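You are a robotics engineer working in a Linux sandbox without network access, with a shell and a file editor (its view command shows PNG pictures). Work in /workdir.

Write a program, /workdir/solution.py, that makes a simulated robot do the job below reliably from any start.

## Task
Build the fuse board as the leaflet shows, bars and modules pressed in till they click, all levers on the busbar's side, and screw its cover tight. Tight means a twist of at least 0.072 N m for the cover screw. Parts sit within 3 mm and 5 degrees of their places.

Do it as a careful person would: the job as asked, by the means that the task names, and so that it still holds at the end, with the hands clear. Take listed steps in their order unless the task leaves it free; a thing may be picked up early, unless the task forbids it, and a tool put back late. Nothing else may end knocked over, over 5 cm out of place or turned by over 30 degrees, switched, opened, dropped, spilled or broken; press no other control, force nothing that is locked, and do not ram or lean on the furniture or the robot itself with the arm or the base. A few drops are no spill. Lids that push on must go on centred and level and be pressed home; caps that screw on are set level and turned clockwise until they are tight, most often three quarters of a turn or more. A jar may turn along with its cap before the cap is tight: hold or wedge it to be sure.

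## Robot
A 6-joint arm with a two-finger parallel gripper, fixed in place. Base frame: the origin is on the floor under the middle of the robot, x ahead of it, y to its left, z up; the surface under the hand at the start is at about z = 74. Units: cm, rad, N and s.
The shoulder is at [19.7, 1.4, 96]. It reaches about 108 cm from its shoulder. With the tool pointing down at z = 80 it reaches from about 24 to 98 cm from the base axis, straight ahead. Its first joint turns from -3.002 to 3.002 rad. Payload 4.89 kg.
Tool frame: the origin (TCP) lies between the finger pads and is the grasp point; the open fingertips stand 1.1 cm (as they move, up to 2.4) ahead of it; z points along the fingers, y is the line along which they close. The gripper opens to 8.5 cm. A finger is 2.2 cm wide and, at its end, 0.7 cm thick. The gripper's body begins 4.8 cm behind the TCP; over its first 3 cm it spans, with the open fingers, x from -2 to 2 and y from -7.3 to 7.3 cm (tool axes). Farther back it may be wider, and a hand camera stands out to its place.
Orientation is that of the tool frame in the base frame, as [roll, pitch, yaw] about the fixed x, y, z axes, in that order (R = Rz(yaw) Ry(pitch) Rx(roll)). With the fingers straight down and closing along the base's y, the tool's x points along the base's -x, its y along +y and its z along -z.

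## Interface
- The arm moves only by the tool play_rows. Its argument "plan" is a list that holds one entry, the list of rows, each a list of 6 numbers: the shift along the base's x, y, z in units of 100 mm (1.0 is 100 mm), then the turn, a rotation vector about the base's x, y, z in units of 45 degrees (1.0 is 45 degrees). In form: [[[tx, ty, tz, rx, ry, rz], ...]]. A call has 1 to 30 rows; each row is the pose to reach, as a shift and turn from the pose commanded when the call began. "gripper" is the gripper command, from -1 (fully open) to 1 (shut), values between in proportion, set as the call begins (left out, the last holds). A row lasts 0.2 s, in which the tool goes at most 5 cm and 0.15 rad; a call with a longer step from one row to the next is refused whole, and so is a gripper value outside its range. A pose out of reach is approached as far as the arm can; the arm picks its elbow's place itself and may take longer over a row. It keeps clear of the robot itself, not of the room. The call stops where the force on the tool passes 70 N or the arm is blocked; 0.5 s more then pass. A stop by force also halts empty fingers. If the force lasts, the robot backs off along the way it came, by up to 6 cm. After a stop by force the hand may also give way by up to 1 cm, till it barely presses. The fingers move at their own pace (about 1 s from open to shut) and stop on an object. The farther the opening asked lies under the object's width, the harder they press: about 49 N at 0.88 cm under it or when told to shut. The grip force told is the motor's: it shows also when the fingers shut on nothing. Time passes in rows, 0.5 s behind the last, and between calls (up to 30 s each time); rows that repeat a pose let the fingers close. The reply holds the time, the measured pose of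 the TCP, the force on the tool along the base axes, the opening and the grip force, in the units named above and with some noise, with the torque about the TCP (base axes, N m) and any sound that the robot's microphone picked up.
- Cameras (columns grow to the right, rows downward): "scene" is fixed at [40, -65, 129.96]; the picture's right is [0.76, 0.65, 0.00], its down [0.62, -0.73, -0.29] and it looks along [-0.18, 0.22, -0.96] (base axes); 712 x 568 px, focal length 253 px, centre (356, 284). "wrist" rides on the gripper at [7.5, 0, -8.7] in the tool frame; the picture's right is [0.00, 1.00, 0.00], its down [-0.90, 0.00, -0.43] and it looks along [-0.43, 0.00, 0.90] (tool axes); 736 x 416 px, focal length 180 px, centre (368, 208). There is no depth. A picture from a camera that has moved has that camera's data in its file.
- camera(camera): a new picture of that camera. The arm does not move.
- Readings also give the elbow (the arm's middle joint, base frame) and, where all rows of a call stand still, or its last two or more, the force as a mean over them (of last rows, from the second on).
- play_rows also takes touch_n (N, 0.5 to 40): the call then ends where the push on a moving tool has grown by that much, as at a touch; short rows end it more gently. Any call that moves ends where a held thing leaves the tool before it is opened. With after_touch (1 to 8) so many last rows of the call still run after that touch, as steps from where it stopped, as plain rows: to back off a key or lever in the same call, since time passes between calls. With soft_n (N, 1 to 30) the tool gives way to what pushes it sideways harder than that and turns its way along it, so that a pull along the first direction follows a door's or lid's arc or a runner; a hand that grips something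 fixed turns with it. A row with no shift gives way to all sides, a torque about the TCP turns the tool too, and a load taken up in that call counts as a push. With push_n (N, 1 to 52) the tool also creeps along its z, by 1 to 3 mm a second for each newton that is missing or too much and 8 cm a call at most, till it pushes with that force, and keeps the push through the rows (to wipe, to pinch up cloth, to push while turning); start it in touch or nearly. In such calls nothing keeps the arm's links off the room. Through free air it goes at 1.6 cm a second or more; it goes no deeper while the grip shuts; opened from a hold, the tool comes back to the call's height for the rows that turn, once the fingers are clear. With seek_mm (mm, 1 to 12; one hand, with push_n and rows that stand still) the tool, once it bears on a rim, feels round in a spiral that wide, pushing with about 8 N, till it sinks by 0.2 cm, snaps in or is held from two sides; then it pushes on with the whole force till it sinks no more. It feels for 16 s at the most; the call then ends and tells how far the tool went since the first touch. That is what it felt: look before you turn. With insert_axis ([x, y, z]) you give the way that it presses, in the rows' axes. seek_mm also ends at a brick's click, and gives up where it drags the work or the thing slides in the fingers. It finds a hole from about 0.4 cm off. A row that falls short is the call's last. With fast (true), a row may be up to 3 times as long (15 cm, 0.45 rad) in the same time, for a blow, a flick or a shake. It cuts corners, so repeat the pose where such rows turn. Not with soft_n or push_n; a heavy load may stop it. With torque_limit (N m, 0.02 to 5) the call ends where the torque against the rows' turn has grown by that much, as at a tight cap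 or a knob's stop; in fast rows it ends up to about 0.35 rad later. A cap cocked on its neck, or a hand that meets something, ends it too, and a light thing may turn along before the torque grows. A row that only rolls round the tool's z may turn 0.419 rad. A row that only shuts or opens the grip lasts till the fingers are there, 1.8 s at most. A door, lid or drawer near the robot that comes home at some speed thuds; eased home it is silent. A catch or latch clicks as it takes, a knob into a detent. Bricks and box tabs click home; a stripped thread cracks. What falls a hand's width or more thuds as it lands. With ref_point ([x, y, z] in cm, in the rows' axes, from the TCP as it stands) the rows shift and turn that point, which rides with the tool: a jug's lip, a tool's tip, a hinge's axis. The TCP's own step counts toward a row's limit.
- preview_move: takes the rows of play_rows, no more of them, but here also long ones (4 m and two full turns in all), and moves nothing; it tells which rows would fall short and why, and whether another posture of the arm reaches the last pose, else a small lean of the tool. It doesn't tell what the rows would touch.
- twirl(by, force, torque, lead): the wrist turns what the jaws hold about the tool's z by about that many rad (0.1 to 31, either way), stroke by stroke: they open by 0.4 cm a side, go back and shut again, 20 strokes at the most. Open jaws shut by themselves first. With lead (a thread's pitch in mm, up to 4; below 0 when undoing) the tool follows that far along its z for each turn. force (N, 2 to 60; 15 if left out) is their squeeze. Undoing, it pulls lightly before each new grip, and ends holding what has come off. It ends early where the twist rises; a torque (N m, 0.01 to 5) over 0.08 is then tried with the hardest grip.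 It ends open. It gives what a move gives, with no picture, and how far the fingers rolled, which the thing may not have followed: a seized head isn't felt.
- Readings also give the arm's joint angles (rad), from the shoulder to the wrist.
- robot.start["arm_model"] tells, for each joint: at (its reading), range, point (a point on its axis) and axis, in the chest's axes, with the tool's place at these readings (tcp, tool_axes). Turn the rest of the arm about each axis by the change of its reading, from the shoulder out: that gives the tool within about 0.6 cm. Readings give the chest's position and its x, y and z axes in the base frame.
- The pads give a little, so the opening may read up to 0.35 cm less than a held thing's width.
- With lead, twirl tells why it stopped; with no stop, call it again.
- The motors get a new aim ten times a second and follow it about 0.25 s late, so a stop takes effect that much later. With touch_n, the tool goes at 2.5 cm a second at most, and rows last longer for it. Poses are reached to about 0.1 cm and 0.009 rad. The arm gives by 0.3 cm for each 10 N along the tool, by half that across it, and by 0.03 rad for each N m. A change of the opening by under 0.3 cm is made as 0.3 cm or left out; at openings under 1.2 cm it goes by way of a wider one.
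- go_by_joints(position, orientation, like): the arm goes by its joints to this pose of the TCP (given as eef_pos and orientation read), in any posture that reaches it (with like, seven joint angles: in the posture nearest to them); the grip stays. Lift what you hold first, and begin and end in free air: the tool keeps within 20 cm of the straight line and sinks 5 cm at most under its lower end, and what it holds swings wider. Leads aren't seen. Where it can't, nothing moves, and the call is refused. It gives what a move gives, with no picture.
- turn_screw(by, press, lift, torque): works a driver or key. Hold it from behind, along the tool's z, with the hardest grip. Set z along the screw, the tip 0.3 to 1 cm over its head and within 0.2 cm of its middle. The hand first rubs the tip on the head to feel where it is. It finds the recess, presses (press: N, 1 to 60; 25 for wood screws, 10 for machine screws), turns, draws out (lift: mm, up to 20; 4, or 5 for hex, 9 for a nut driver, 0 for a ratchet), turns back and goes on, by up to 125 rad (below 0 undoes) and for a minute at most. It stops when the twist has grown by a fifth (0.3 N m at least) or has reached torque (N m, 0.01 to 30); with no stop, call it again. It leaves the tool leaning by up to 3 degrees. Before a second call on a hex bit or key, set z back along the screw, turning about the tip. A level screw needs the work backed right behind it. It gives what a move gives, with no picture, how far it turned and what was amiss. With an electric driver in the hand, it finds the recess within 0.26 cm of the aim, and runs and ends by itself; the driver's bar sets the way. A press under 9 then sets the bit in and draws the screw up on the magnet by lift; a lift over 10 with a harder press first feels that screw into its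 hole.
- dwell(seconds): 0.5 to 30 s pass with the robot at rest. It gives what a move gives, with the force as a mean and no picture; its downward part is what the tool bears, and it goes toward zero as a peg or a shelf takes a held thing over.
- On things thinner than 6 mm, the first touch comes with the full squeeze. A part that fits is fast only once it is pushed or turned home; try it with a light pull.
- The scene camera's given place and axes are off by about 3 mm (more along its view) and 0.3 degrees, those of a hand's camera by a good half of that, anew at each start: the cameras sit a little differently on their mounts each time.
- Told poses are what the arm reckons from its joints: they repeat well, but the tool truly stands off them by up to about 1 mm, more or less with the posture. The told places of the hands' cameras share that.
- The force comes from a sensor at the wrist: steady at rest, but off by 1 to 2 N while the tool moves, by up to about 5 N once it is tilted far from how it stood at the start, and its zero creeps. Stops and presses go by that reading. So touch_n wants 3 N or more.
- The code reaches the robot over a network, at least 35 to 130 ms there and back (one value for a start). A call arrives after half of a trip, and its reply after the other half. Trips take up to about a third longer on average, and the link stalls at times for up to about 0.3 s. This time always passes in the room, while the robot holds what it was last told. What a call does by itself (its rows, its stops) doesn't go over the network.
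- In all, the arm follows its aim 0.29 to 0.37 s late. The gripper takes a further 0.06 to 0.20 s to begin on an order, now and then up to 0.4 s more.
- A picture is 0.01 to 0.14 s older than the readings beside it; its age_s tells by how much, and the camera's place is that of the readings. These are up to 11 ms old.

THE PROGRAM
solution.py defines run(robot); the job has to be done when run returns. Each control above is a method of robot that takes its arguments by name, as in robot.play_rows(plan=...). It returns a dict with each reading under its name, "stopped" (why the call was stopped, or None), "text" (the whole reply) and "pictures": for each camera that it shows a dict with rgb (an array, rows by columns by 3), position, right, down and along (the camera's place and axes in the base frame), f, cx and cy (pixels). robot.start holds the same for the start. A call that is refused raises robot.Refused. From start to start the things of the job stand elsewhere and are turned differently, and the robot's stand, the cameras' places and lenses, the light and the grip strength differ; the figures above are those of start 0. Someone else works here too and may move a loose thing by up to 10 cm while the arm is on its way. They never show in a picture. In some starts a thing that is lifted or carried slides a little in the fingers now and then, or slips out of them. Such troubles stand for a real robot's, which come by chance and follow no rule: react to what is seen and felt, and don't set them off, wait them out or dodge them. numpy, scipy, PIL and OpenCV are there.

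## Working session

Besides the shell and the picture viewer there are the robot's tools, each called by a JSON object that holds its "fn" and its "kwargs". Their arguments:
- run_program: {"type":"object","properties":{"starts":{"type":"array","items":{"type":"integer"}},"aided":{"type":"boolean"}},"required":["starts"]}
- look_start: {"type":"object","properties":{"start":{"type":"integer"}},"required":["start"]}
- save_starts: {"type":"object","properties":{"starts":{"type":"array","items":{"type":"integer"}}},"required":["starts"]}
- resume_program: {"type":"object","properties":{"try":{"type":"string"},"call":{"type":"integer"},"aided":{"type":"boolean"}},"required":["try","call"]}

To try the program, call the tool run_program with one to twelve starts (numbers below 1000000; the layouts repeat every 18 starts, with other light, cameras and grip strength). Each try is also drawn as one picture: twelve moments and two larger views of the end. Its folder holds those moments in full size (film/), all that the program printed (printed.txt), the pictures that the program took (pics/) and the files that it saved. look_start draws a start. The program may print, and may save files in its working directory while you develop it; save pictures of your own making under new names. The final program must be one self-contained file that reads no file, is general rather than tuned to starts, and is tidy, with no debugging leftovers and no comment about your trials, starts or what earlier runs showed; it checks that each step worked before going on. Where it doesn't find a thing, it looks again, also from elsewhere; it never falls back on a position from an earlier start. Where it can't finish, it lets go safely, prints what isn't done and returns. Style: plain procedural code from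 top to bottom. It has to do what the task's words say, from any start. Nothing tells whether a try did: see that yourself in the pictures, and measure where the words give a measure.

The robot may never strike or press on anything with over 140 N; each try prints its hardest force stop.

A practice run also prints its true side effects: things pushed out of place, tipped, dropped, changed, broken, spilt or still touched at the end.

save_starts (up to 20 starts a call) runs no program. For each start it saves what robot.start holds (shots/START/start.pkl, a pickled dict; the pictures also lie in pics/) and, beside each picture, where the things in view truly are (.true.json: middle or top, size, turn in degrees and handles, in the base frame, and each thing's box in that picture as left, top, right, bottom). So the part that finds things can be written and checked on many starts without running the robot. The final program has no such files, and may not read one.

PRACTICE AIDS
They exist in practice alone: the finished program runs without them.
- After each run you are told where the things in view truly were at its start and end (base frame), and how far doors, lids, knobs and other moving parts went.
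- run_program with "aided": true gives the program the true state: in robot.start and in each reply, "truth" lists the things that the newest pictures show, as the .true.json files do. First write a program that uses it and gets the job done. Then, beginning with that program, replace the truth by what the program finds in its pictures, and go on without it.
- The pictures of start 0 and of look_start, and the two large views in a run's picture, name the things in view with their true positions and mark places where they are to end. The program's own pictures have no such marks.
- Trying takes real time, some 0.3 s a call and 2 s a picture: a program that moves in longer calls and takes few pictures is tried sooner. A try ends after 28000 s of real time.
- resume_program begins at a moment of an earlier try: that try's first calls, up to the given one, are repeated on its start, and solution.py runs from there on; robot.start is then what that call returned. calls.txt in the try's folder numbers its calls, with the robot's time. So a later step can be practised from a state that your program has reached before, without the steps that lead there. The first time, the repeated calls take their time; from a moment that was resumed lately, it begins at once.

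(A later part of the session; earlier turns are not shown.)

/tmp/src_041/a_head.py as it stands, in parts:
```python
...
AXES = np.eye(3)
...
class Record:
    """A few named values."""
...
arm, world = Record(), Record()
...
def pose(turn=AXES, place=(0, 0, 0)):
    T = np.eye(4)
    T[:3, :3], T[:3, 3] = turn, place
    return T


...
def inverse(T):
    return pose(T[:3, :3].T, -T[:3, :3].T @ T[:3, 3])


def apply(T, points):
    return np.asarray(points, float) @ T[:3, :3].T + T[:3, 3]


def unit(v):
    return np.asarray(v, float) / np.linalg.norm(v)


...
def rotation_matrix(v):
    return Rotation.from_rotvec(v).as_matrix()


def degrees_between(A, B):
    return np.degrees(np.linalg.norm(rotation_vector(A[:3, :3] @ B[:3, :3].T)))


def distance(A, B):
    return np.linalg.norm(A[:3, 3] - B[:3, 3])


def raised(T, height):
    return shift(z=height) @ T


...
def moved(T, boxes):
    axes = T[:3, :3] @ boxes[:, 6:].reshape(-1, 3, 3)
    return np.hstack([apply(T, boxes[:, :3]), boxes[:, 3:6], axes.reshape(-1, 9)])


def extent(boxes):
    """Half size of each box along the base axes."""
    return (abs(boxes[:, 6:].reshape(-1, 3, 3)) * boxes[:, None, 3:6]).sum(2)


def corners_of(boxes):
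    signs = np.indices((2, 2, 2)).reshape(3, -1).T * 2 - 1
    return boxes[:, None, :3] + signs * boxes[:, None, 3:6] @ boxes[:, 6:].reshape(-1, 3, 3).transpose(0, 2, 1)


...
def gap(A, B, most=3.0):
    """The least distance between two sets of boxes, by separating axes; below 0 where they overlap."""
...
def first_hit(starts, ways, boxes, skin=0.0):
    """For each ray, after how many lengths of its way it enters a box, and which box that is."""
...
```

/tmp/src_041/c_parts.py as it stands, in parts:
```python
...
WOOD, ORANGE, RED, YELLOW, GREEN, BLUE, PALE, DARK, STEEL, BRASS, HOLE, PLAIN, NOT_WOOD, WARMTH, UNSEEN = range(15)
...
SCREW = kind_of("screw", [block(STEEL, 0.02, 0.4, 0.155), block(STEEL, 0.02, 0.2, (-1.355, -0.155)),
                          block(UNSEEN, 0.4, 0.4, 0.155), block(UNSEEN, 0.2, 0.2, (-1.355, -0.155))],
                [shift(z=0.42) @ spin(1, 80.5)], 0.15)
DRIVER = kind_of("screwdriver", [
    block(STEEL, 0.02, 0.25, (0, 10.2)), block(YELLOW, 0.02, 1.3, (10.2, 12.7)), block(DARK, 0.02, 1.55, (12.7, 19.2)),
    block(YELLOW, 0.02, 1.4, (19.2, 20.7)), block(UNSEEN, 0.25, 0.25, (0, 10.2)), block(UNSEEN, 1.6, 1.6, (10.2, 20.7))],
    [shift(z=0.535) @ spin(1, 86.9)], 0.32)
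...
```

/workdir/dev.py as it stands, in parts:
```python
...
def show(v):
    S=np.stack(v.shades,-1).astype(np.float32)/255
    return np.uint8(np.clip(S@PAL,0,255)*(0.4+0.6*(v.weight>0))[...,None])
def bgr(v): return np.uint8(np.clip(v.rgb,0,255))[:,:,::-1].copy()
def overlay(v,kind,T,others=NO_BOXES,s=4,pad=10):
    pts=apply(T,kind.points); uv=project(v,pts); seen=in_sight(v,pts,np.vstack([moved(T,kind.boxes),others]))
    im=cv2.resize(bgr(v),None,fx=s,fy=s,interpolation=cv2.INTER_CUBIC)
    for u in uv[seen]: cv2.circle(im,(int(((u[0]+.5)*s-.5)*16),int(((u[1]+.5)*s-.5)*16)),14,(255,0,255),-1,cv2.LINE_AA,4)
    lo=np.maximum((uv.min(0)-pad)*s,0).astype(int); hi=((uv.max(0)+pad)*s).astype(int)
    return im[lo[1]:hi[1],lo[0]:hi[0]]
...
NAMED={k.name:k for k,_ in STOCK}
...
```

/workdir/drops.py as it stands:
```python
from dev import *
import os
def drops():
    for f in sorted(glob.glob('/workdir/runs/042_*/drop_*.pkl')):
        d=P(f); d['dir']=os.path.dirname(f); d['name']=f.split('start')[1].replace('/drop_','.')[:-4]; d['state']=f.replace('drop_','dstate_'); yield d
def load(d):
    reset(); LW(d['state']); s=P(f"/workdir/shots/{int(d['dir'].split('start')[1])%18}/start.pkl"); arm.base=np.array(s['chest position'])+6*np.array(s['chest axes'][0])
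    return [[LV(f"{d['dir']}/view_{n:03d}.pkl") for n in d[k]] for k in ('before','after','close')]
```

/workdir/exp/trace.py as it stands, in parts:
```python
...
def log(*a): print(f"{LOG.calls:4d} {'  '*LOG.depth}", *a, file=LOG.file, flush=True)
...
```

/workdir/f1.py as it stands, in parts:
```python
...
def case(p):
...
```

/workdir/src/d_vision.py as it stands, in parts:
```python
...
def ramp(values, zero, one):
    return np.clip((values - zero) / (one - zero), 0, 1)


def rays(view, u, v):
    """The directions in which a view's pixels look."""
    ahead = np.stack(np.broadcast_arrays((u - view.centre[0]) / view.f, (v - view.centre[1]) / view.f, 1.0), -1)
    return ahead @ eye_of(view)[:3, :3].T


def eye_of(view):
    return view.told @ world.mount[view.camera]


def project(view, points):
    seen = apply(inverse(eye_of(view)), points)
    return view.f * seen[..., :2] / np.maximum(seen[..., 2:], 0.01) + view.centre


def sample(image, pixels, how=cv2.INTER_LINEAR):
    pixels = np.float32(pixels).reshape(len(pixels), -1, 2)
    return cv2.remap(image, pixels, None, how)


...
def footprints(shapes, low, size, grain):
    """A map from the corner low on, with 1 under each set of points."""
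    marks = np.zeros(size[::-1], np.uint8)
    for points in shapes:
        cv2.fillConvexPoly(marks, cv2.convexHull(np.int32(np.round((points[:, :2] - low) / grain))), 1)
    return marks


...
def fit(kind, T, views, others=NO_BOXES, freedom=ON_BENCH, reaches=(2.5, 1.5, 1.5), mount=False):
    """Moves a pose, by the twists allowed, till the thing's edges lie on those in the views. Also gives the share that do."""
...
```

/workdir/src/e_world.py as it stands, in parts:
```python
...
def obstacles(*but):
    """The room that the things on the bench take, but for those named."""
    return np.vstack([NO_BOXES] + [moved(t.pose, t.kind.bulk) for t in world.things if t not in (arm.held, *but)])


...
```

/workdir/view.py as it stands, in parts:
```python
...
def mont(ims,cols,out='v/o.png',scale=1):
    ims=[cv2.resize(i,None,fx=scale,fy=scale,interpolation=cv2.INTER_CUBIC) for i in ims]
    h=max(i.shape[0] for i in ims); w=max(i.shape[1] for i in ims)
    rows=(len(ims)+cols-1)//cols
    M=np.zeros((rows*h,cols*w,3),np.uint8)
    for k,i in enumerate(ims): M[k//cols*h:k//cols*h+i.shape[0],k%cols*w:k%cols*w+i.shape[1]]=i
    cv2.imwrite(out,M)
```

View /workdir/v/o.png

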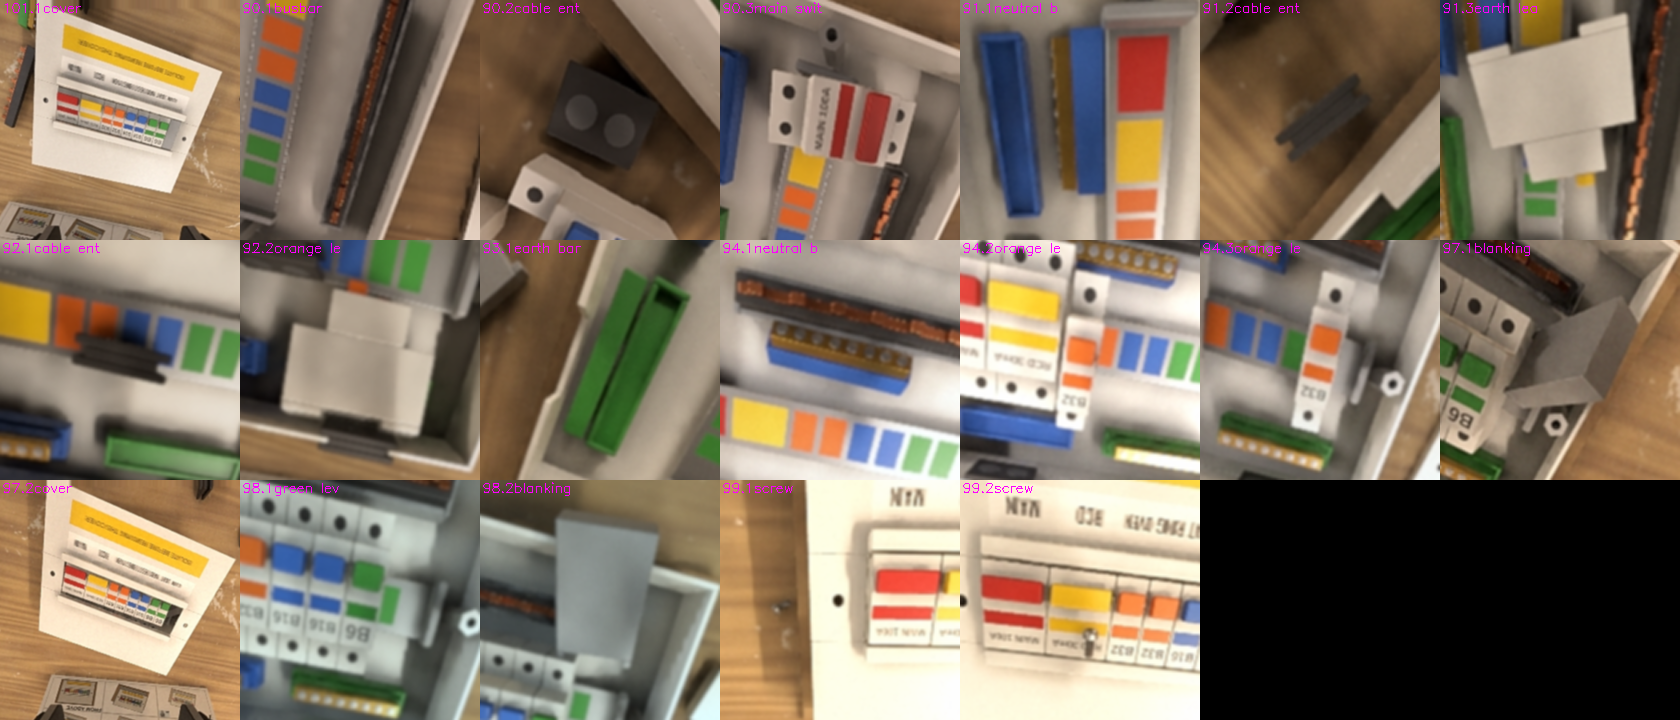

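```bash
cd /workdir; cat > src/e_xstray.py <<'E'


# ---------------------------------------------------------------- finding things that have fallen

QUARTER_TURNS = Rotation.create_group("O").as_matrix()


def skin_of(kind, count=200):
    """Points spread over a thing's surface, with their normals, their colours and the area that each stands for."""
    thick = kind.boxes[kind.boxes[:, 3:6].min(1) > 0.05]
    boxes = thick if len(thick) else kind.bulk
    areas = np.repeat(4 * boxes[:, 3:6].prod(1, keepdims=True) / boxes[:, 3:6], 2)
    faces = world.dice.choice(len(areas), 30 * count, p=areas / areas.sum())
    normals = AXES[faces // 2 % 3] * (faces % 2 * 2 - 1)[:, None]
    points = boxes[faces // 6, :3] + boxes[faces // 6, 3:6] * np.where(normals, normals, world.dice.uniform(-1, 1, normals.shape))
    bare = ~(abs((points + 0.01 * normals)[:, None] - boxes[:, :3]) < boxes[:, 3:6]).all(2).any(1)
    points, normals = points[bare], normals[bare]
    apart = np.linalg.norm(np.maximum(abs(points[:, None] - kind.boxes[:, :3]) - kind.boxes[:, 3:6] - 0.01, 0), axis=2)
    colours = kind.colours[::-1][apart[:, ::-1].argmin(1)]
    chance = np.bincount(colours)[colours] ** -0.5
    chosen = world.dice.choice(len(points), count, replace=False, p=chance / chance.sum())
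    return Record(points=points[chosen] - kind.middle, normals=normals[chosen], colours=colours[chosen], area=areas.sum() * bare.mean() / count)


def change_since(view, before):
    """How much each pixel differs from the same spot in an earlier view of the case. A soft shadow counts for little."""
    lens = np.array([[view.f, 0, view.centre[0]], [0, view.f, view.centre[1]], [0, 0, 1]])
    now, then = (lens @ (inverse(eye_of(v)) @ raised(T, 5))[:3, [0, 1, 3]] for v, T in ((view, world.case.pose), (before, before.case)))
    old = cv2.warpPerspective(before.rgb, now @ np.linalg.inv(then), view.weight.shape[::-1], borderMode=cv2.BORDER_REPLICATE)
    old, new = (np.log(cv2.GaussianBlur(rgb, (0, 0), 0.7) + 12) @ np.float32([[1, 0, 0.33], [-1, -1, 0.33], [0, 1, 0.33]]) for rgb in (old, view.rgb))
    more, less = new - cv2.dilate(old, np.ones((3, 3))), cv2.erode(old, np.ones((3, 3))) - new
    return np.maximum.reduce([ramp(np.maximum(more, less)[..., :2].max(2), 0.04, 0.15), ramp(more[..., 2], 0.03, 0.12), ramp(less[..., 2], 0.08, 0.5)])


def clues_in(view, others, before=None):
    """For each pixel, how far off the known things are, and how much it shows something that isn't one of them."""
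    rows, columns = view.weight.shape
    eye, ways = eye_of(view)[:3, 3], rays(view, np.arange(0.5, columns, 2), np.arange(0.5, rows, 2)[:, None])
    depth = (eye[2] - world.bench) / np.maximum(-ways[..., 2], 0.01)
    low, size = arm.base[:2] - 150, (300, 300)
    bench = sample(footprints([world.outline], low, size, 1.0), (eye + depth[..., None] * ways)[..., :2] - low, cv2.INTER_NEAREST)
    bare = cv2.erode(bench, np.ones((9, 9)))
    for box in np.vstack([others, view.robot]):
        corners = apply(inverse(eye_of(view)), corners_of(box[None])[0])
        if corners[:, 2].max() > 1:
            pixels = (view.f * corners[:, :2] / np.maximum(corners[:, 2:], 0.5) + view.centre) / 2
            (left, top), (right, bottom) = np.int32(np.clip([pixels.min(0), pixels.max(0) + 2], 0, depth.shape[::-1]))
            part = np.s_[top:bottom, left:right]
            far = first_hit(eye, ways[part].reshape(-1, 3), box[None])[0].reshape(depth[part].shape)
            depth[part] = np.minimum(depth[part], far)
            bare[part] &= np.isinf(far)
    depth, bare = (cv2.resize(np.float32(image), (columns, rows), interpolation=cv2.INTER_NEAREST) for image in (depth, cv2.erode(bare, np.ones((3, 3)))))
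    news = np.where(bare, view.shades[NOT_WOOD] / 255, change_since(view, before) if before else 0)
    return Record(view=view, depth=np.where(view.weight > 0, depth, 0), news=np.float32(news))


def pixels_of(view, seen):
    """Row and column of points given in the camera's frame; those outside the picture go to its rim."""
    rows, columns = view.weight.shape
    scale = view.f / np.maximum(seen[..., 2], 1)
    return (np.clip(np.int32(seen[..., 1] * scale + view.centre[1] + 0.5), 0, rows - 1),
            np.clip(np.int32(seen[..., 0] * scale + view.centre[0] + 0.5), 0, columns - 1))


def news_at(clues, places, radius):
    """How clearly the views agree that something new is at each of the places."""
    total, count = 0, 1.0
    for clue in clues:
        seen = apply(inverse(eye_of(clue.view)), places)
        at = pixels_of(clue.view, seen)
        open_to_view = (seen[:, 2] > 1) & (seen[:, 2] < clue.depth[at])
        total = total + open_to_view * np.log(0.05 + cv2.GaussianBlur(clue.news, (0, 0), radius * clue.view.f / 25)[at]) + open_to_view
        count = count + open_to_view
    return total / count


def merit(skin, turns, places, clues, filled):
    """For many poses of a thing at once, how much of its surface the views bear out, less what would stick in known things."""
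    points = np.float32(skin.points) @ np.float32(turns).transpose(0, 2, 1) + np.float32(places[:, None])
    cells = np.clip(np.int32((points - filled.low) / filled.grain), 0, np.array(filled.cells.shape) - 1)
    total = -3.0 * filled.cells[cells[..., 0], cells[..., 1], cells[..., 2]].sum(1)
    for clue in clues:
        eye = np.float32(eye_of(clue.view))
        seen = (points - eye[:3, 3]) @ eye[:3, :3]
        at, towards = pixels_of(clue.view, seen), (eye[:3, 3] - places)[:, None] @ turns
        facing = np.maximum(towards[:, 0] @ skin.normals.T / np.linalg.norm(towards, axis=2), 0)
        total += (facing * (seen[..., 2] < clue.depth[at] + 0.2) * clue.votes[(skin.colours, *at)]).sum(1) / len(clues)
    return total / len(skin.points) * 4


def filled_cells(others, low, high, grain=0.2):
    """A grid between two corners that tells where the bench and the known things are."""
    cells = np.zeros(np.int32((high - low) / grain), bool)
    cells[:, :, :int((world.bench - low[2]) / grain)] = True
    for box, reach in zip(others, extent(others)):
        first, last = np.clip(np.int32((box[:3] + [-reach, reach + grain] - low) / grain), 0, cells.shape)
        inside = abs((np.moveaxis(np.indices(last - first), 0, -1) * grain + low + (first + 0.5) * grain - box[:3]) @ box[6:].reshape(3, 3)) < box[3:6]
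        cells[first[0]:last[0], first[1]:last[1], first[2]:last[2]] |= inside.all(3)
    return Record(cells=cells, low=np.float32(low), grain=grain)


def any_pose(kind, clues, place, others):
    """The pose near a place, turned any way, that suits the clues best, and its score."""
    dice, skin, views = world.dice, skin_of(kind), [clue.view for clue in clues]
    filled = filled_cells(others, np.r_[place[:2] - kind.radius - 5, world.bench - 0.6], np.r_[place[:2] + kind.radius + 5, world.bench + 20])
    for clue in clues:
        clue.votes = np.zeros((UNSEEN, *clue.news.shape), np.float32)
        for colour in set(skin.colours):
            shade = clue.view.shades[colour if ORANGE <= colour <= BLUE else DARK if colour == DARK else PLAIN if colour in (PALE, PLAIN) else NOT_WOOD]
            clue.votes[colour] = (0.3 + 0.7 * shade / 255) * (0.35 + clue.news) - 0.55
    turns, places = Rotation.random(3000, random_state=dice).as_matrix(), place + dice.normal(0, 0.25 * kind.radius, (3000, 3))
    scores = merit(skin, turns, places, clues, filled)
    for count, rounds, size in ((1500, 5, 1.0), (500, 14, 0.6), (150, 30, 0.35), (50, 40, 0.15)):
        best = np.argsort(-scores)[:count]
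        if count < 200:
            turns[best[-24:]], places[best[-24:]], scores[best[-24:]] = turns[best[0]] @ QUARTER_TURNS, places[best[0]], -np.inf
        turns, places, scores = turns[best], places[best], scores[best]
        for _ in range(rounds):
            steps = dice.normal(0, size, (count, 6)) * (dice.random((count, 6)) < 0.5)
            new_turns, new_places = turns @ rotation_matrix(0.4 * steps[:, 3:]), places + 0.15 * min(kind.radius, 6) * steps[:, :3]
            new_scores = merit(skin, new_turns, new_places, clues, filled)
            better = new_scores > scores
            turns[better], places[better], scores[better] = new_turns[better], new_places[better], new_scores[better]
    rated, tried = [], []
    for k in np.argsort(-scores):
        T = pose(turns[k], places[k]) @ pose(place=-kind.middle)
        if len(tried) < 14 and all(degrees_between(T, S) > 5 or distance(T, S) > 0.4 for S in tried):
            tried.append(T)
            T, share = (T, 0.5) if kind in (SCREW, DRIVER) else fit(kind, T, views, others, np.eye(6), (5, 3.5, 2.5, 1.5, 1.5))
            rated.append((merit(skin, T[None, :3, :3], apply(T, [kind.middle]), clues, filled)[0], share, T))
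    return sorted(rated, key=lambda r: -r[0] - r[1])
E
mv src/e_xstray.py src/ee_stray.py; cat > t35.py <<'E'
from drops import *
ims=[]; sel=sys.argv[1:]
for d in drops():
    if sel and d['name'] not in sel: continue
    b,a,c=load(d); k=NAMED[d['kind']]; t0=time.time()
    for v in b: v.case=d['case']
    others=obstacles()
    world.case.pose=fit(world.case.kind,world.case.pose,a,obstacles(world.case))[0]
    for v in b: v.case=fit(world.case.kind,d['case'],b,obstacles(world.case),reaches=[1.5,1.5])[0]
    clues=[clues_in(v,others,w) for v,w in zip(a,b)]; t1=time.time()
    pl=world.case.pose[:3,3]+world.dice.uniform((-22,-22,0),(22,22,11),(100000,3)); n=news_at(clues,pl,min(0.25*k.radius,1.2)); p=pl[n.argmax()]
    r=any_pose(k,clues,p,others); T=r[0][2]; q=d['truth']
    print(d['name'],k.name[:12],'news %.2f'%n.max(),[(round(float(x),2),round(float(y),2)) for x,y,_ in r[:3]],q and (apply(T,k.middle)-q['centre']).round(1),'tilt',round(np.degrees(np.arccos(T[2,2]))),q and q.get('tilt'),'gap %.2f'%gap(moved(T,k.bulk),others),'t %.1f %.1f'%(t1-t0,time.time()-t1))
    cl=max(clues,key=lambda c:sample(c.view.weight,project(c.view,apply(T,[k.middle])))[0,0]); v=cl.view
    im=overlay(v,k,T,others,3,14); u=project(v,apply(T,k.points)); lo=np.maximum(np.int32(u.min(0)-14),0); hi=np.int32(u.max(0)+14)
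    nw=np.dstack([np.uint8(255*cl.news[lo[1]:hi[1],lo[0]:hi[0]])]*3)
    ims+=[cv2.resize(im,(200,200),interpolation=cv2.INTER_AREA),cv2.resize(nw,(200,200))]
mont(ims,8)
E
python t35.py
```

```text
101.1 cover news 0.84 [(0.51, 0.21), (0.49, 0.16), (0.49, 0.12)] [ 0.  -0.4  1.1] tilt 164 5 gap -0.70 t 0.4 1.6
90.1 busbar news 0.71 [(0.31, 0.51), (0.35, 0.45), (0.23, 0.46)] [0.2 0.4 0.3] tilt 38 2 gap 0.11 t 0.3 1.2
90.2 cable entry news 0.32 [(0.04, 0.54), (0.04, 0.49), (0.11, 0.34)] [0.3 0.3 0.6] tilt 98 90 gap -0.14 t 0.4 0.8
90.3 main switch news 0.72 [(0.39, 0.19), (0.4, 0.15), (0.34, 0.2)] [-0.3 -1.9 -0.4] tilt 115 11 gap -0.15 t 0.4 0.9
91.1 neutral bar news 0.24 [(-0.04, 0.23), (-0.05, 0.23), (-0.05, 0.2)] [22.  11.4  2. ] tilt 55 90 gap 0.58 t 0.4 1.1
91.2 cable entry news 0.74 [(0.22, 0.48), (0.25, 0.34), (0.26, 0.32)] [-0.3 -0.  -0.1] tilt 174 0 gap 1.56 t 0.4 0.9
91.3 earth leakag news 0.81 [(0.68, 0.17), (0.65, 0.18), (0.67, 0.15)] [-0.4 -0.5  0.2] tilt 88 89 gap -0.10 t 0.4 1.0
92.1 cable entry news 0.84 [(0.39, 0.25), (0.37, 0.24), (0.38, 0.23)] [-0.  -0.  -0.4] tilt 92 0 gap 0.23 t 0.4 0.9
92.2 orange lever news 0.84 [(0.82, 0.35), (0.82, 0.34), (0.76, 0.34)] [-0.1  0.3 -0. ] tilt 108 110 gap -0.09 t 0.4 1.1
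93.1 earth bar news 0.64 [(0.3, 0.34), (0.22, 0.32), (0.33, 0.21)] [-1.2  0.1  3.1] tilt 64 180 gap 0.62 t 0.4 1.1
94.1 neutral bar news 0.40 [(0.21, 0.38), (0.18, 0.4), (0.18, 0.38)] [0.5 0.7 0.7] tilt 35 33 gap -0.12 t 0.4 1.0
94.2 orange lever news 0.68 [(-0.07, 0.58), (-0.0, 0.17), (-0.06, 0.22)] [-9.8  8.4 -2.2] tilt 160 9 gap -0.00 t 0.5 0.9
94.3 orange lever news 0.79 [(0.4, 0.22), (0.41, 0.18), (0.4, 0.18)] [-1.4  0.9 -0.8] tilt 59 0 gap -0.04 t 0.4 0.9
97.1 blanking mod news 0.64 [(0.16, 0.72), (0.29, 0.39), (0.28, 0.25)] [0.1 0.1 0.1] tilt 42 42 gap -0.06 t 0.5 0.8
97.2 cover news 0.83 [(0.57, 0.19), (0.5, 0.2), (0.51, 0.12)] [0.4 0.7 0.9] tilt 11 10 gap 0.21 t 0.5 1.7
98.1 green lever  news 0.50 [(0.08, 0.14), (-0.01, 0.13), (0.01, 0.08)] [ 5.2 11.3 -4.3] tilt 71 0 gap -0.01 t 0.6 0.9
98.2 blanking mod news 0.60 [(0.52, 0.23), (0.53, 0.22), (0.51, 0.24)] [14.   4.9 -6. ] tilt 78 66 gap 1.69 t 0.5 0.8
99.1 screw news 0.65 [(0.31, 0.5), (0.31, 0.5), (0.3, 0.5)] None tilt 136 None gap 2.23 t 0.4 0.6
99.2 screw news 0.67 [(0.37, 0.5), (0.36, 0.5), (0.36, 0.5)] None tilt 103 None gap 2.12 t 0.4 0.6
```

View /workdir/v/o.png

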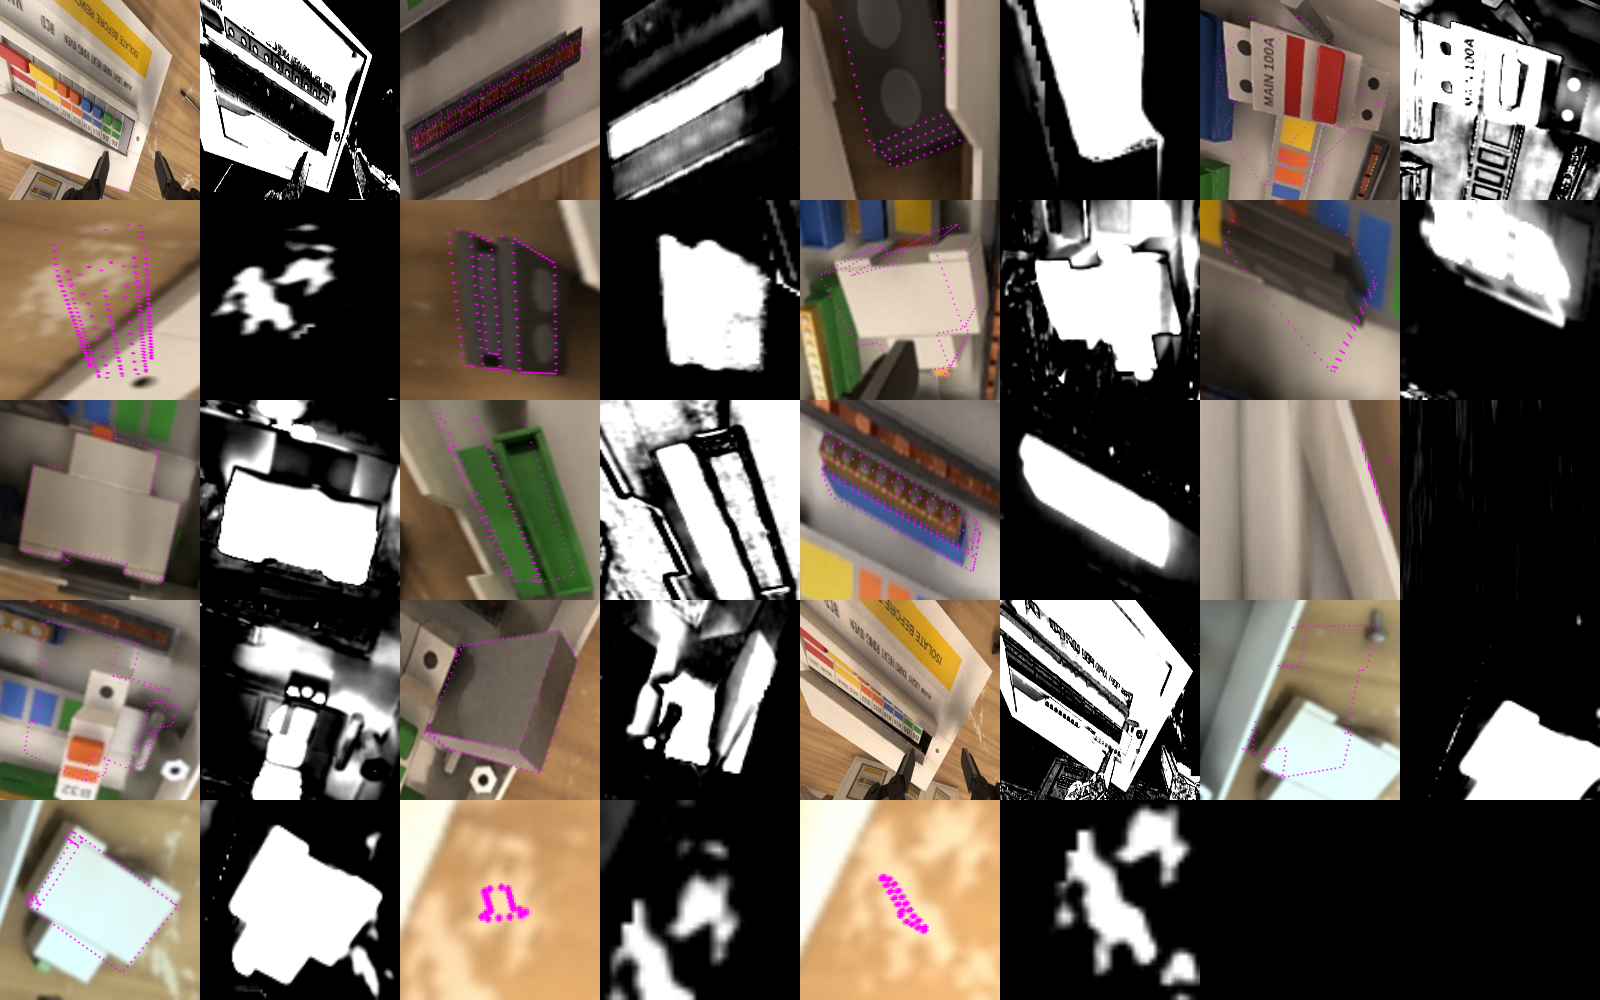

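```bash
cd /workdir; cat > t36.py <<'E'
from drops import *
ims=[]
for d in drops():
    if d['name'] not in ('93.1','90.3','94.2'): continue
    b,a,c=load(d)
    for i in (1,):
        x,y=b[i],a[i]; r=np.log(y.rgb+12).mean(2)-np.log(x.rgb+12).mean(2)
        print(d['name'],[np.median(np.log(y.rgb+12)-np.log(x.rgb+12),(0,1)).round(3) for x,y in zip(b,a)])
        ims+=[bgr(x)[:300,130:600],bgr(y)[:300,130:600],np.dstack([np.uint8(np.clip(128+r*400,0,255))]*3)[:300,130:600]]
mont(ims,3)
E
python t36.py
```

```text
90.3 [array([0.013, 0.013, 0.013], dtype=float32), array([0.11, 0.11, 0.11], dtype=float32), array([0.075, 0.074, 0.073], dtype=float32), array([0.131, 0.132, 0.132], dtype=float32)]
93.1 [array([-0.004, -0.004, -0.004], dtype=float32), array([0.081, 0.081, 0.082], dtype=float32), array([-0.013, -0.012, -0.012], dtype=float32), array([0.146, 0.146, 0.146], dtype=float32)]
94.2 [array([0.028, 0.027, 0.027], dtype=float32), array([-0.002, -0.002, -0.003], dtype=float32), array([-0.021, -0.021, -0.021], dtype=float32), array([-0.018, -0.018, -0.018], dtype=float32)]
```

View /workdir/v/o.png

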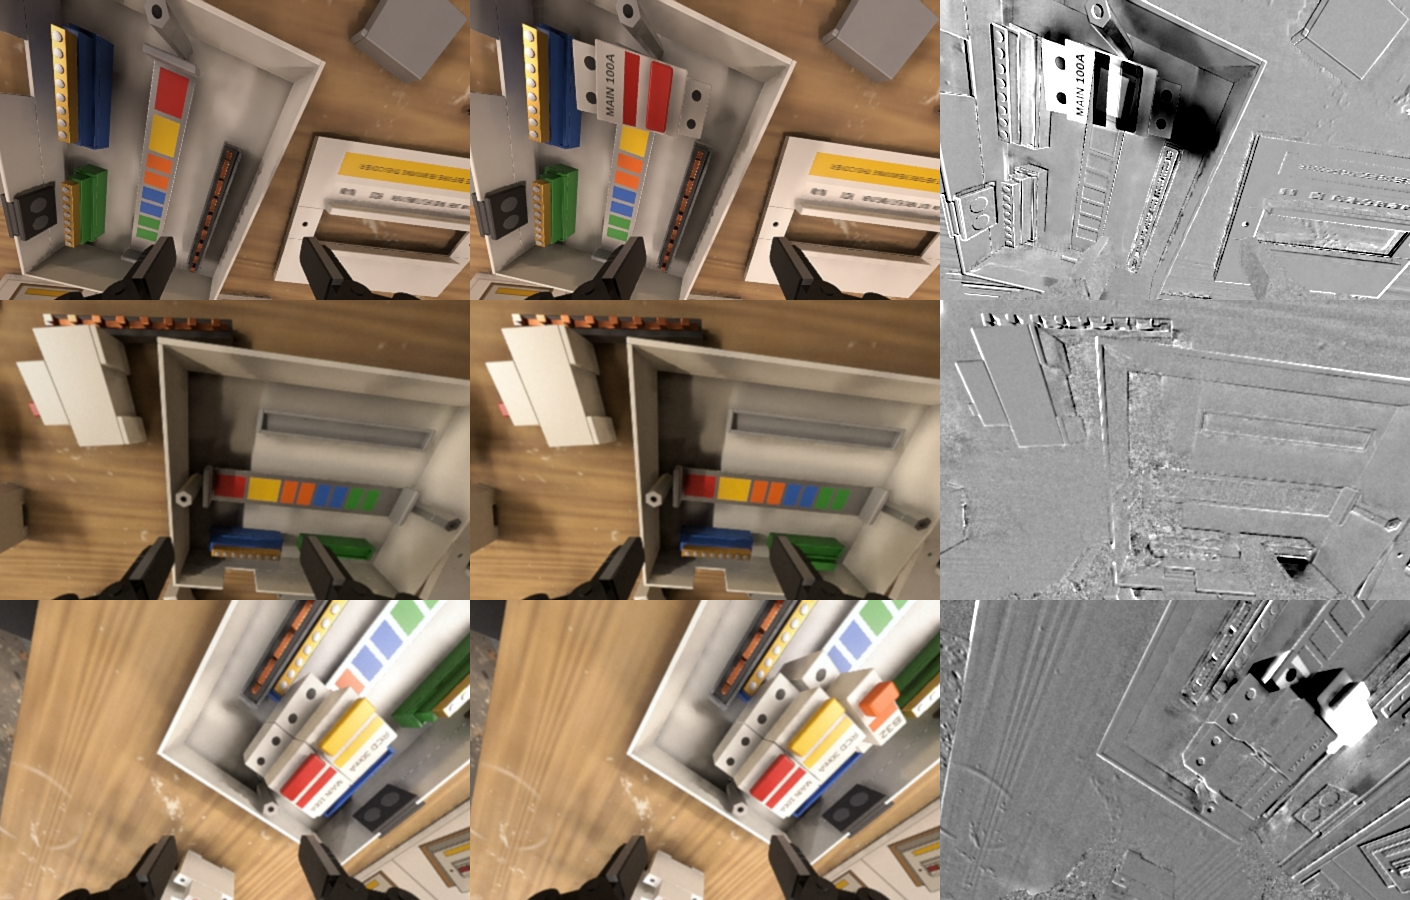

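```bash
cd /workdir; cat > src/ee_stray.py <<'E'


# ---------------------------------------------------------------- finding things that have fallen

QUARTER_TURNS = Rotation.create_group("O").as_matrix()
SIGHT_LINES = np.array([unit(v) for v in np.indices((8, 8, 8)).reshape(3, -1).T - 3.5 if abs(v).max() > 3])
TONES = np.float32([[1, 0, 0.33], [-1, -1, 0.33], [0, 1, 0.33]])


def skin_of(kind, count=120):
    """Points on a thing's faces and on its edges, and how much each counts when the thing is seen along each of the sight lines."""
    rounded, dice = kind in (SCREW, DRIVER), world.dice
    boxes = kind.bulk if rounded else kind.boxes[kind.boxes[:, 3:6].min(1) > 0.05]
    areas = np.repeat(boxes[:, 3:6].prod(1, keepdims=True) / boxes[:, 3:6], 2)
    faces = dice.choice(len(areas), 30 * count, p=areas / areas.sum())
    normals = AXES[faces // 2 % 3] * (faces % 2 * 2 - 1)[:, None]
    points = boxes[faces // 6, :3] + boxes[faces // 6, 3:6] * np.where(normals, normals, dice.uniform(-1, 1, normals.shape))
    bare = ~(abs((points + 0.01 * normals)[:, None] - boxes[:, :3]) < boxes[:, 3:6]).all(2).any(1)
    apart = np.linalg.norm(np.maximum(abs(points[:, None] - kind.boxes[:, :3]) - kind.boxes[:, 3:6] - 0.01, 0), axis=2)
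    colours = kind.colours[::-1][apart[:, ::-1].argmin(1)]
    chance = bare / np.sqrt(np.bincount(colours)[colours])
    on, along = dice.choice(len(points), count, False, chance / chance.sum()), dice.permutation(len(kind.points))[:0 if rounded else count]
    points, normals = np.vstack([points[on], kind.points[along]]), normals[on]
    counts = np.array([np.r_[np.maximum(normals @ sight, 0) * 4, np.ones(len(along))]
                       * np.isinf(first_hit(points, np.tile(sight, (len(points), 1)), boxes, -0.03)[0]) for sight in SIGHT_LINES])
    if rounded:
        points[:, :2] *= abs(points[:, :2]).max(1, keepdims=True) / np.linalg.norm(points[:, :2], axis=1, keepdims=True)
    return Record(points=np.float32(points - kind.middle), colours=colours[on], axes=kind.ways[along].argmax(1), counts=np.float32(counts / count))


def depth_in(view, others):
    """For each pixel, how far off the bench and the known things are, and whether it is the bare bench that should show."""
    rows, columns = view.weight.shape
    eye, ways = eye_of(view)[:3, 3], rays(view, np.arange(0.5, columns, 2), np.arange(0.5, rows, 2)[:, None])
    depth, low = (eye[2] - world.bench) / np.maximum(-ways[..., 2], 0.01), arm.base[:2] - 150
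    bare = sample(cv2.erode(footprints([world.outline], low, (300, 300), 1.0), None), (eye + depth[..., None] * ways)[..., :2] - low)
    for box in np.vstack([others, view.robot]):
        corners = apply(inverse(eye_of(view)), corners_of(box[None])[0])
        if corners[:, 2].max() > 1:
            pixels = (view.f * corners[:, :2] / np.maximum(corners[:, 2:], 0.5) + view.centre) / 2
            (left, top), (right, bottom) = np.int32(np.clip([pixels.min(0), pixels.max(0) + 2], 0, depth.shape[::-1]))
            part = np.s_[top:bottom, left:right]
            far = first_hit(eye, ways[part].reshape(-1, 3), box[None])[0].reshape(depth[part].shape)
            depth[part] = np.minimum(depth[part], far)
            bare[part] &= np.isinf(far)
    depth, bare = (cv2.resize(image, (columns, rows), interpolation=cv2.INTER_NEAREST) for image in (np.float32(depth), cv2.erode(bare, None)))
    return depth * (view.weight > 0), bare


def edges_in(tones):
    """The strength of the edges in a picture, for each of eight directions."""
    across, down = (cv2.Sobel(tones, -1, *way) / 8 for way in ((1, 0), (0, 1)))
    xx, yy, xy = ((a * b).sum(2) for a, b in ((across, across), (down, down), (across, down)))
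    strength, slant = np.sqrt(xx + yy), np.arctan2(2 * xy, xx - yy) / 2 + np.pi / 2
    return [strength * ramp(np.cos(2 * (slant - k * np.pi / 8)), 0.5, 0.85) for k in range(8)]


def clues_in(view, others, before=None):
    """What a view shows that isn't one of the known things, as areas and as edges. On the bare bench that is all but wood;
    elsewhere it is what has changed since an earlier view of the case, where a soft shadow counts for little."""
    depth, bare = depth_in(view, others)
    tones = np.log(cv2.GaussianBlur(view.rgb, (0, 0), 0.6) + 12) @ TONES
    news, edges = np.where(bare, view.shades[NOT_WOOD] / np.float32(255), bool(before)), edges_in(tones)
    if before:
        lens = np.array([[view.f, 0, view.centre[0]], [0, view.f, view.centre[1]], [0, 0, 1]])
        now, then = (lens @ (inverse(eye_of(v)) @ raised(T, 5))[:3, [0, 1, 3]] for v, T in ((view, world.case.pose), (before, before.case)))
        old = cv2.warpPerspective(before.rgb, now @ np.linalg.inv(then), bare.shape[::-1], borderMode=cv2.BORDER_REPLICATE)
        old = np.log(cv2.GaussianBlur(old * np.median((view.rgb + 1) / (old + 1)), (0, 0), 0.6) + 12) @ TONES
        more, less = tones - cv2.dilate(old, None), cv2.erode(old, None) - tones
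        edges = [edge - cv2.dilate(known, None) for edge, known in zip(edges, edges_in(old))]
        change = np.maximum.reduce([ramp(np.maximum(more, less)[..., :2].max(2), 0.05, 0.2), ramp(more[..., 2], 0.03, 0.15), ramp(less[..., 2], 0.08, 0.8)])
        news = news * change
    near = cv2.dilate(news, None, iterations=2) if not before else 1
    return Record(view=view, depth=depth, news=news, edges=[near * ramp(edge, 0.008, 0.04) for edge in edges])


def pixels_of(view, seen):
    """Row and column of points given in the camera's frame; those outside the picture go to its rim."""
    rows, columns = view.weight.shape
    scale = np.float32(view.f) / np.maximum(seen[..., 2], 1)
    return (np.clip(np.int32(seen[..., 1] * scale + np.float32(view.centre[1] + 0.5)), 0, rows - 1),
            np.clip(np.int32(seen[..., 0] * scale + np.float32(view.centre[0] + 0.5)), 0, columns - 1))


def cast_votes(clue, skin, blur):
    """Sets out how much each pixel speaks for a face of each colour, and for an edge in each direction."""
    clue.votes = np.zeros((UNSEEN + 8, *clue.news.shape), np.float32)
    for colour in set(skin.colours):
        shade = clue.view.shades[colour if ORANGE <= colour <= BLUE or colour == DARK else PLAIN if colour in (PALE, PLAIN) else NOT_WOOD]
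        clue.votes[colour] = (0.3 + 0.7 * shade / 255) * (0.4 + 0.6 * clue.news) - 0.5
    for k, edge in enumerate(clue.edges):
        clue.votes[UNSEEN + k] = 2.5 * np.minimum(cv2.GaussianBlur(edge, (0, 0), blur) * (1 + 0.4 * blur), 1) - 0.5


def merit(skin, turns, places, clues, filled):
    """For many poses of a thing at once, how much of its faces and edges the views bear out, less what would stick in known things."""
    turns, places = np.float32(turns), np.float32(places)
    points = skin.points @ turns.transpose(0, 2, 1) + places[:, None]
    cells = np.clip(np.int32((points - filled.low) / filled.grain), 0, np.int32(filled.cells.shape) - 1)
    total = -6.0 * filled.cells[cells[..., 0], cells[..., 1], cells[..., 2]].mean(1)
    for clue in clues:
        eye = np.float32(eye_of(clue.view))
        seen, middle, axes = (points - eye[:3, 3]) @ eye[:3, :3], (places - eye[:3, 3]) @ eye[:3, :3], eye[:3, :3].T @ turns
        ways = axes[:, :2] - middle[:, :2, None] / middle[:, 2:, None] * axes[:, 2:]
        slants = UNSEEN + np.int32(np.arctan2(ways[:, 1], ways[:, 0]) / np.pi * 8 + 8.5) % 8
        layers = np.hstack([np.tile(skin.colours, (len(turns), 1)), slants[:, skin.axes]])
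        at, counts = pixels_of(clue.view, seen), skin.counts[(((eye[:3, 3] - places)[:, None] @ turns)[:, 0] @ SIGHT_LINES.T).argmax(1)]
        total += (counts * (seen[..., 2] < clue.depth[at] + 0.2) * clue.votes[(layers, *at)]).sum(1) / len(clues)
    return total


def filled_cells(others, low, high, grain=0.2):
    """A grid between two corners that tells where the bench and the known things are."""
    cells = np.zeros(np.int32((high - low) / grain), bool)
    cells[:, :, :int((world.bench - low[2]) / grain)] = True
    for box, reach in zip(others, extent(others)):
        first, last = np.clip(np.int32((box[:3] + [-reach, reach + grain] - low) / grain), 0, cells.shape)
        spots = np.moveaxis(np.indices(last - first), 0, -1) * grain + low + (first + 0.5) * grain
        cells[first[0]:last[0], first[1]:last[1], first[2]:last[2]] |= (abs((spots - box[:3]) @ box[6:].reshape(3, 3)) < box[3:6] - 0.1).all(3)
    return Record(cells=cells, low=np.float32(low), grain=grain)


def likely_places(kind, clues, low, high, count):
    """Places between two corners, drawn by how clearly the views agree that something new is there."""
    places, total, seen_by = world.dice.uniform(low, high, (200000, 3)), 0, 1.0
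    for clue in clues:
        seen = apply(inverse(eye_of(clue.view)), places)
        at = pixels_of(clue.view, seen)
        open_to_view = (seen[:, 2] > 1) & (seen[:, 2] < clue.depth[at])
        news = cv2.GaussianBlur(clue.news, (0, 0), min(0.25 * kind.radius, 1.2) * clue.view.f / 25)
        total, seen_by = total + open_to_view * (np.log(0.05 + news[at]) + 3), seen_by + open_to_view
    chance = np.exp(5 * total / seen_by)
    return places[world.dice.choice(len(places), count, p=chance / chance.sum())]


def any_pose(kind, clues, low, high, others):
    """The pose between two corners, turned any way, that suits the clues best, and its score."""
    dice, skin, views = world.dice, skin_of(kind), [clue.view for clue in clues]
    filled = filled_cells(others, low - (kind.radius, kind.radius, 0.6), high + kind.radius)
    turns, places = Rotation.random(8000, random_state=dice).as_matrix(), likely_places(kind, clues, low, high, 8000)
    for count, rounds, size, blur in ((8000, 2, 1.0, 5), (2500, 8, 0.8, 4), (700, 25, 0.5, 3), (250, 50, 0.3, 2), (80, 60, 0.15, 1)):
        for clue in clues:
            cast_votes(clue, skin, blur)
        scores = merit(skin, turns, places, clues, filled)
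        best = np.argsort(-scores)[:count]
        turns, places, scores = turns[best], places[best], scores[best]
        if count < 1000:
            turns[-72:], places[-72:], scores[-72:] = np.tile(turns[0] @ QUARTER_TURNS, (3, 1, 1)), places[0], -np.inf
        for _ in range(rounds):
            steps = dice.normal(0, size, (count, 6)) * dice.random((count, 1)) * (dice.random((count, 6)) < 0.6)
            new_turns = turns @ rotation_matrix(steps[:, 3:] * min(0.7, 4 / kind.radius))
            new_places = places + 0.3 * min(kind.radius, 6) * (turns @ steps[:, :3, None])[..., 0]
            new_scores = merit(skin, new_turns, new_places, clues, filled)
            better = new_scores > scores
            turns[better], places[better], scores[better] = new_turns[better], new_places[better], new_scores[better]
    rated, tried = [], []
    for k in np.argsort(-scores):
        T = pose(turns[k], places[k]) @ pose(place=-kind.middle)
        if len(tried) < 8 and all(degrees_between(T, S) > 5 or distance(T, S) > 0.4 for S in tried):
            tried.append(T)
            T, share = (T, 0.5) if kind in (SCREW, DRIVER) else fit(kind, T, views, others, np.eye(6), (3.5, 2.5, 1.5, 1.5))
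            rated.append((merit(skin, T[None, :3, :3], apply(T, [kind.middle]), clues, filled)[0], share, T))
    return sorted(rated, key=lambda r: -r[0] - r[1])
E
python - <<'E'
s=open('t35.py').read()
s=s.replace("    pl=world.case.pose[:3,3]+world.dice.uniform((-22,-22,0),(22,22,11),(100000,3)); n=news_at(clues,pl,min(0.25*k.radius,1.2)); p=pl[n.argmax()]\n","")
s=s.replace("any_pose(k,clues,p,others)","any_pose(k,clues,world.case.pose[:3,3]-(22,22,0),world.case.pose[:3,3]+(22,22,11),others)").replace("'news %.2f'%n.max(),","")
s=s.replace("nw=np.dstack([np.uint8(255*cl.news[lo[1]:hi[1],lo[0]:hi[0]])]*3)","nw=np.uint8(255*np.dstack([cl.news,cl.news*.6,np.max(cl.edges,0)])[lo[1]:hi[1],lo[0]:hi[0]])")
open('t35.py','w').write(s)
E
python t35.py
```

```text
101.1 cover [(0.05, 0.37), (0.08, 0.18), (0.07, 0.16)] [-14.4  -2.5   4.4] tilt 64 5 gap -0.51 t 0.7 4.8
90.1 busbar [(1.02, 0.64), (0.98, 0.66), (0.98, 0.66)] [ 0.1 -0.   0.1] tilt 3 2 gap -0.17 t 0.5 3.7
90.2 cable entry [(0.15, 0.52), (0.14, 0.52), (0.15, 0.45)] [-0.1 -0.1  0.3] tilt 80 90 gap 0.11 t 0.5 3.4
90.3 main switch [(0.32, 0.72), (0.3, 0.7), (0.2, 0.52)] [0. 0. 0.] tilt 11 11 gap -0.01 t 0.6 3.7
91.1 neutral bar [(0.32, 0.75), (0.29, 0.67), (0.3, 0.66)] [-0.1 -0.  -0. ] tilt 98 90 gap -0.09 t 0.5 3.5
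91.2 cable entry [(0.51, 0.62), (0.51, 0.61), (0.37, 0.52)] [-0.2  0.  -0.2] tilt 1 0 gap 1.36 t 0.6 3.5
91.3 earth leakag [(0.76, 0.62), (0.78, 0.55), (0.62, 0.55)] [-0.1  0.   0. ] tilt 89 89 gap -0.03 t 0.6 3.4
92.1 cable entry [(0.66, 0.42), (0.58, 0.36), (0.51, 0.42)] [-0.   0.1  0. ] tilt 179 0 gap -0.08 t 0.5 3.2
92.2 orange lever [(1.03, 0.34), (0.97, 0.37), (0.99, 0.35)] [-0.   0.3 -0.1] tilt 110 110 gap -0.10 t 0.6 3.9
93.1 earth bar [(1.0, 0.43), (0.96, 0.47), (0.96, 0.47)] [0.2 0.1 1.1] tilt 10 180 gap 0.36 t 0.5 3.3
94.1 neutral bar [(0.52, 0.62), (0.51, 0.43), (0.49, 0.42)] [-0.1  0.1  0. ] tilt 34 33 gap -0.06 t 0.5 3.3
94.2 orange lever [(0.61, 0.5), (0.31, 0.2), (0.3, 0.18)] [-0.1  0.   0. ] tilt 10 9 gap -0.06 t 0.6 3.7
94.3 orange lever [(0.44, 0.53), (0.45, 0.45), (0.39, 0.24)] [ 0.  -0.1 -0. ] tilt 1 0 gap -0.05 t 0.6 3.3
97.1 blanking mod [(0.13, 0.68), (0.18, 0.47), (0.15, 0.49)] [0.  0.1 0. ] tilt 43 42 gap -0.13 t 0.7 3.2
97.2 cover [(0.15, 0.2), (0.16, 0.18), (0.16, 0.14)] [-0.2 -1.1  1.2] tilt 146 10 gap -1.13 t 0.8 5.1
98.1 green lever  [(0.59, 0.83), (0.59, 0.82), (0.58, 0.82)] [11.  10.9 -5.6] tilt 90 0 gap 1.22 t 0.8 3.5
98.2 blanking mod [(0.66, 0.0), (0.65, 0.0), (0.63, 0.0)] [-17.7   5.9   4.3] tilt 125 66 gap 3.00 t 0.7 3.3Traceback (most recent call last):
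  File "/workdir/t35.py", line 16, in <module>
    ims+=[cv2.resize(im,(200,200),interpolation=cv2.INTER_AREA),cv2.resize(nw,(200,200))]
          ~~~~~~~~~~^^^^^^^^^^^^^^^^^^^^^^^^^^^^^^^^^^^^^^^^^^^
cv2.error: OpenCV(4.12.0) /io/opencv/modules/imgproc/src/resize.cpp:4208: error: (-215:Assertion failed) !ssize.empty() in function 'resize'
```

View /workdir/v/o.png

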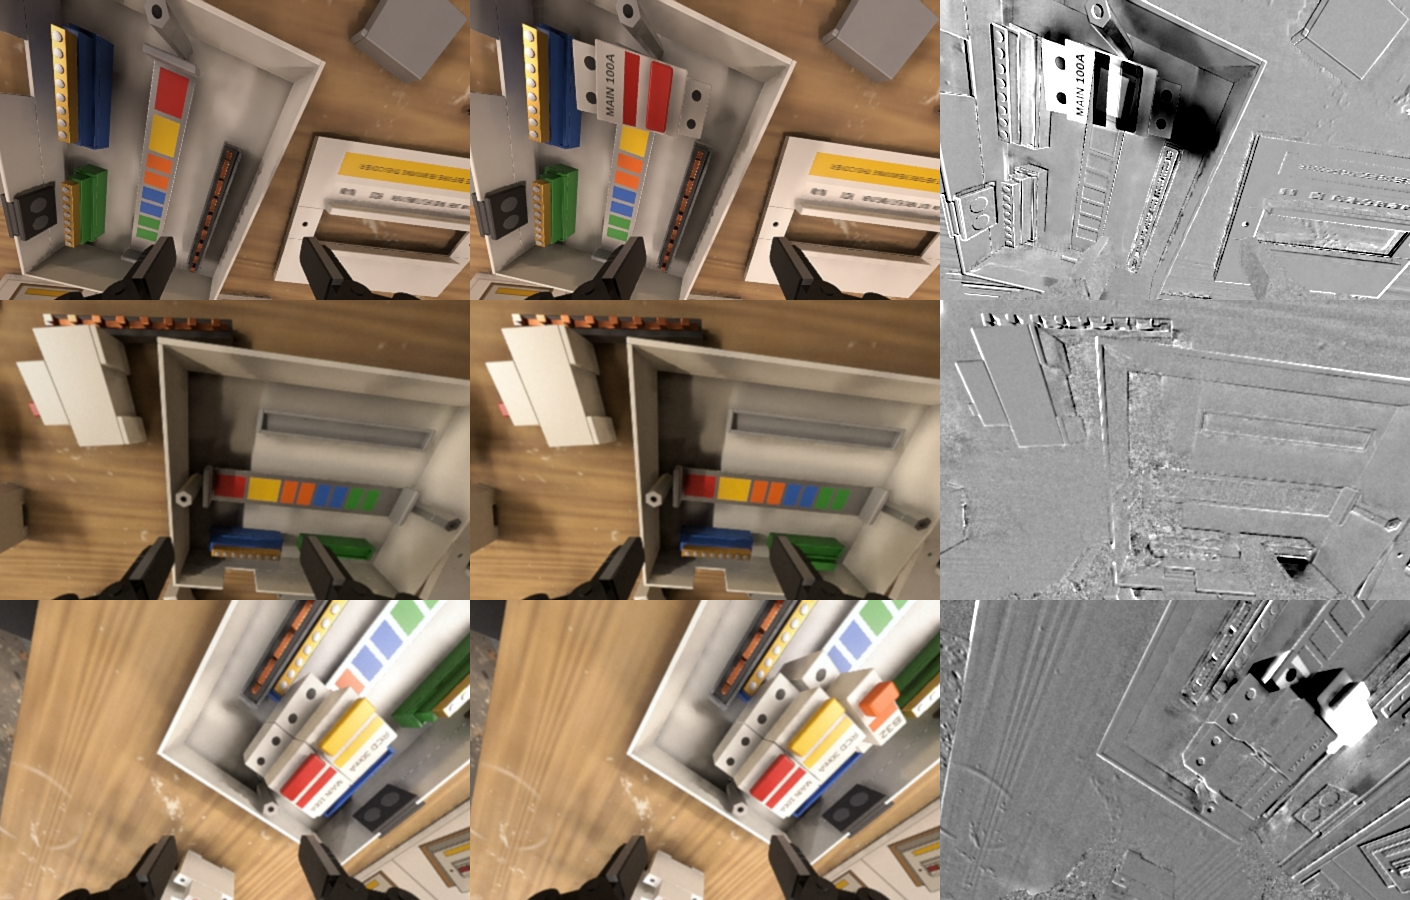

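```bash
cd /workdir; cat > t37.py <<'E'
from drops import *
ims=[]
for d in drops():
    if d['name'] not in ('90.2','91.2','92.1'): continue
    b,a,c=load(d)
    for v in c:
        u=project(v,np.array([d['truth']['centre']]))[0]
        im=cv2.getRectSubPix(np.float32(bgr(v)),(70,70),tuple(map(float,u))); im=np.uint8(np.clip(im/np.percentile(im,25)*90,0,255))
        ims.append(cv2.resize(im,(280,280),interpolation=cv2.INTER_CUBIC))
mont(ims,6)
E
python t37.py
```

```text
(no output)
```

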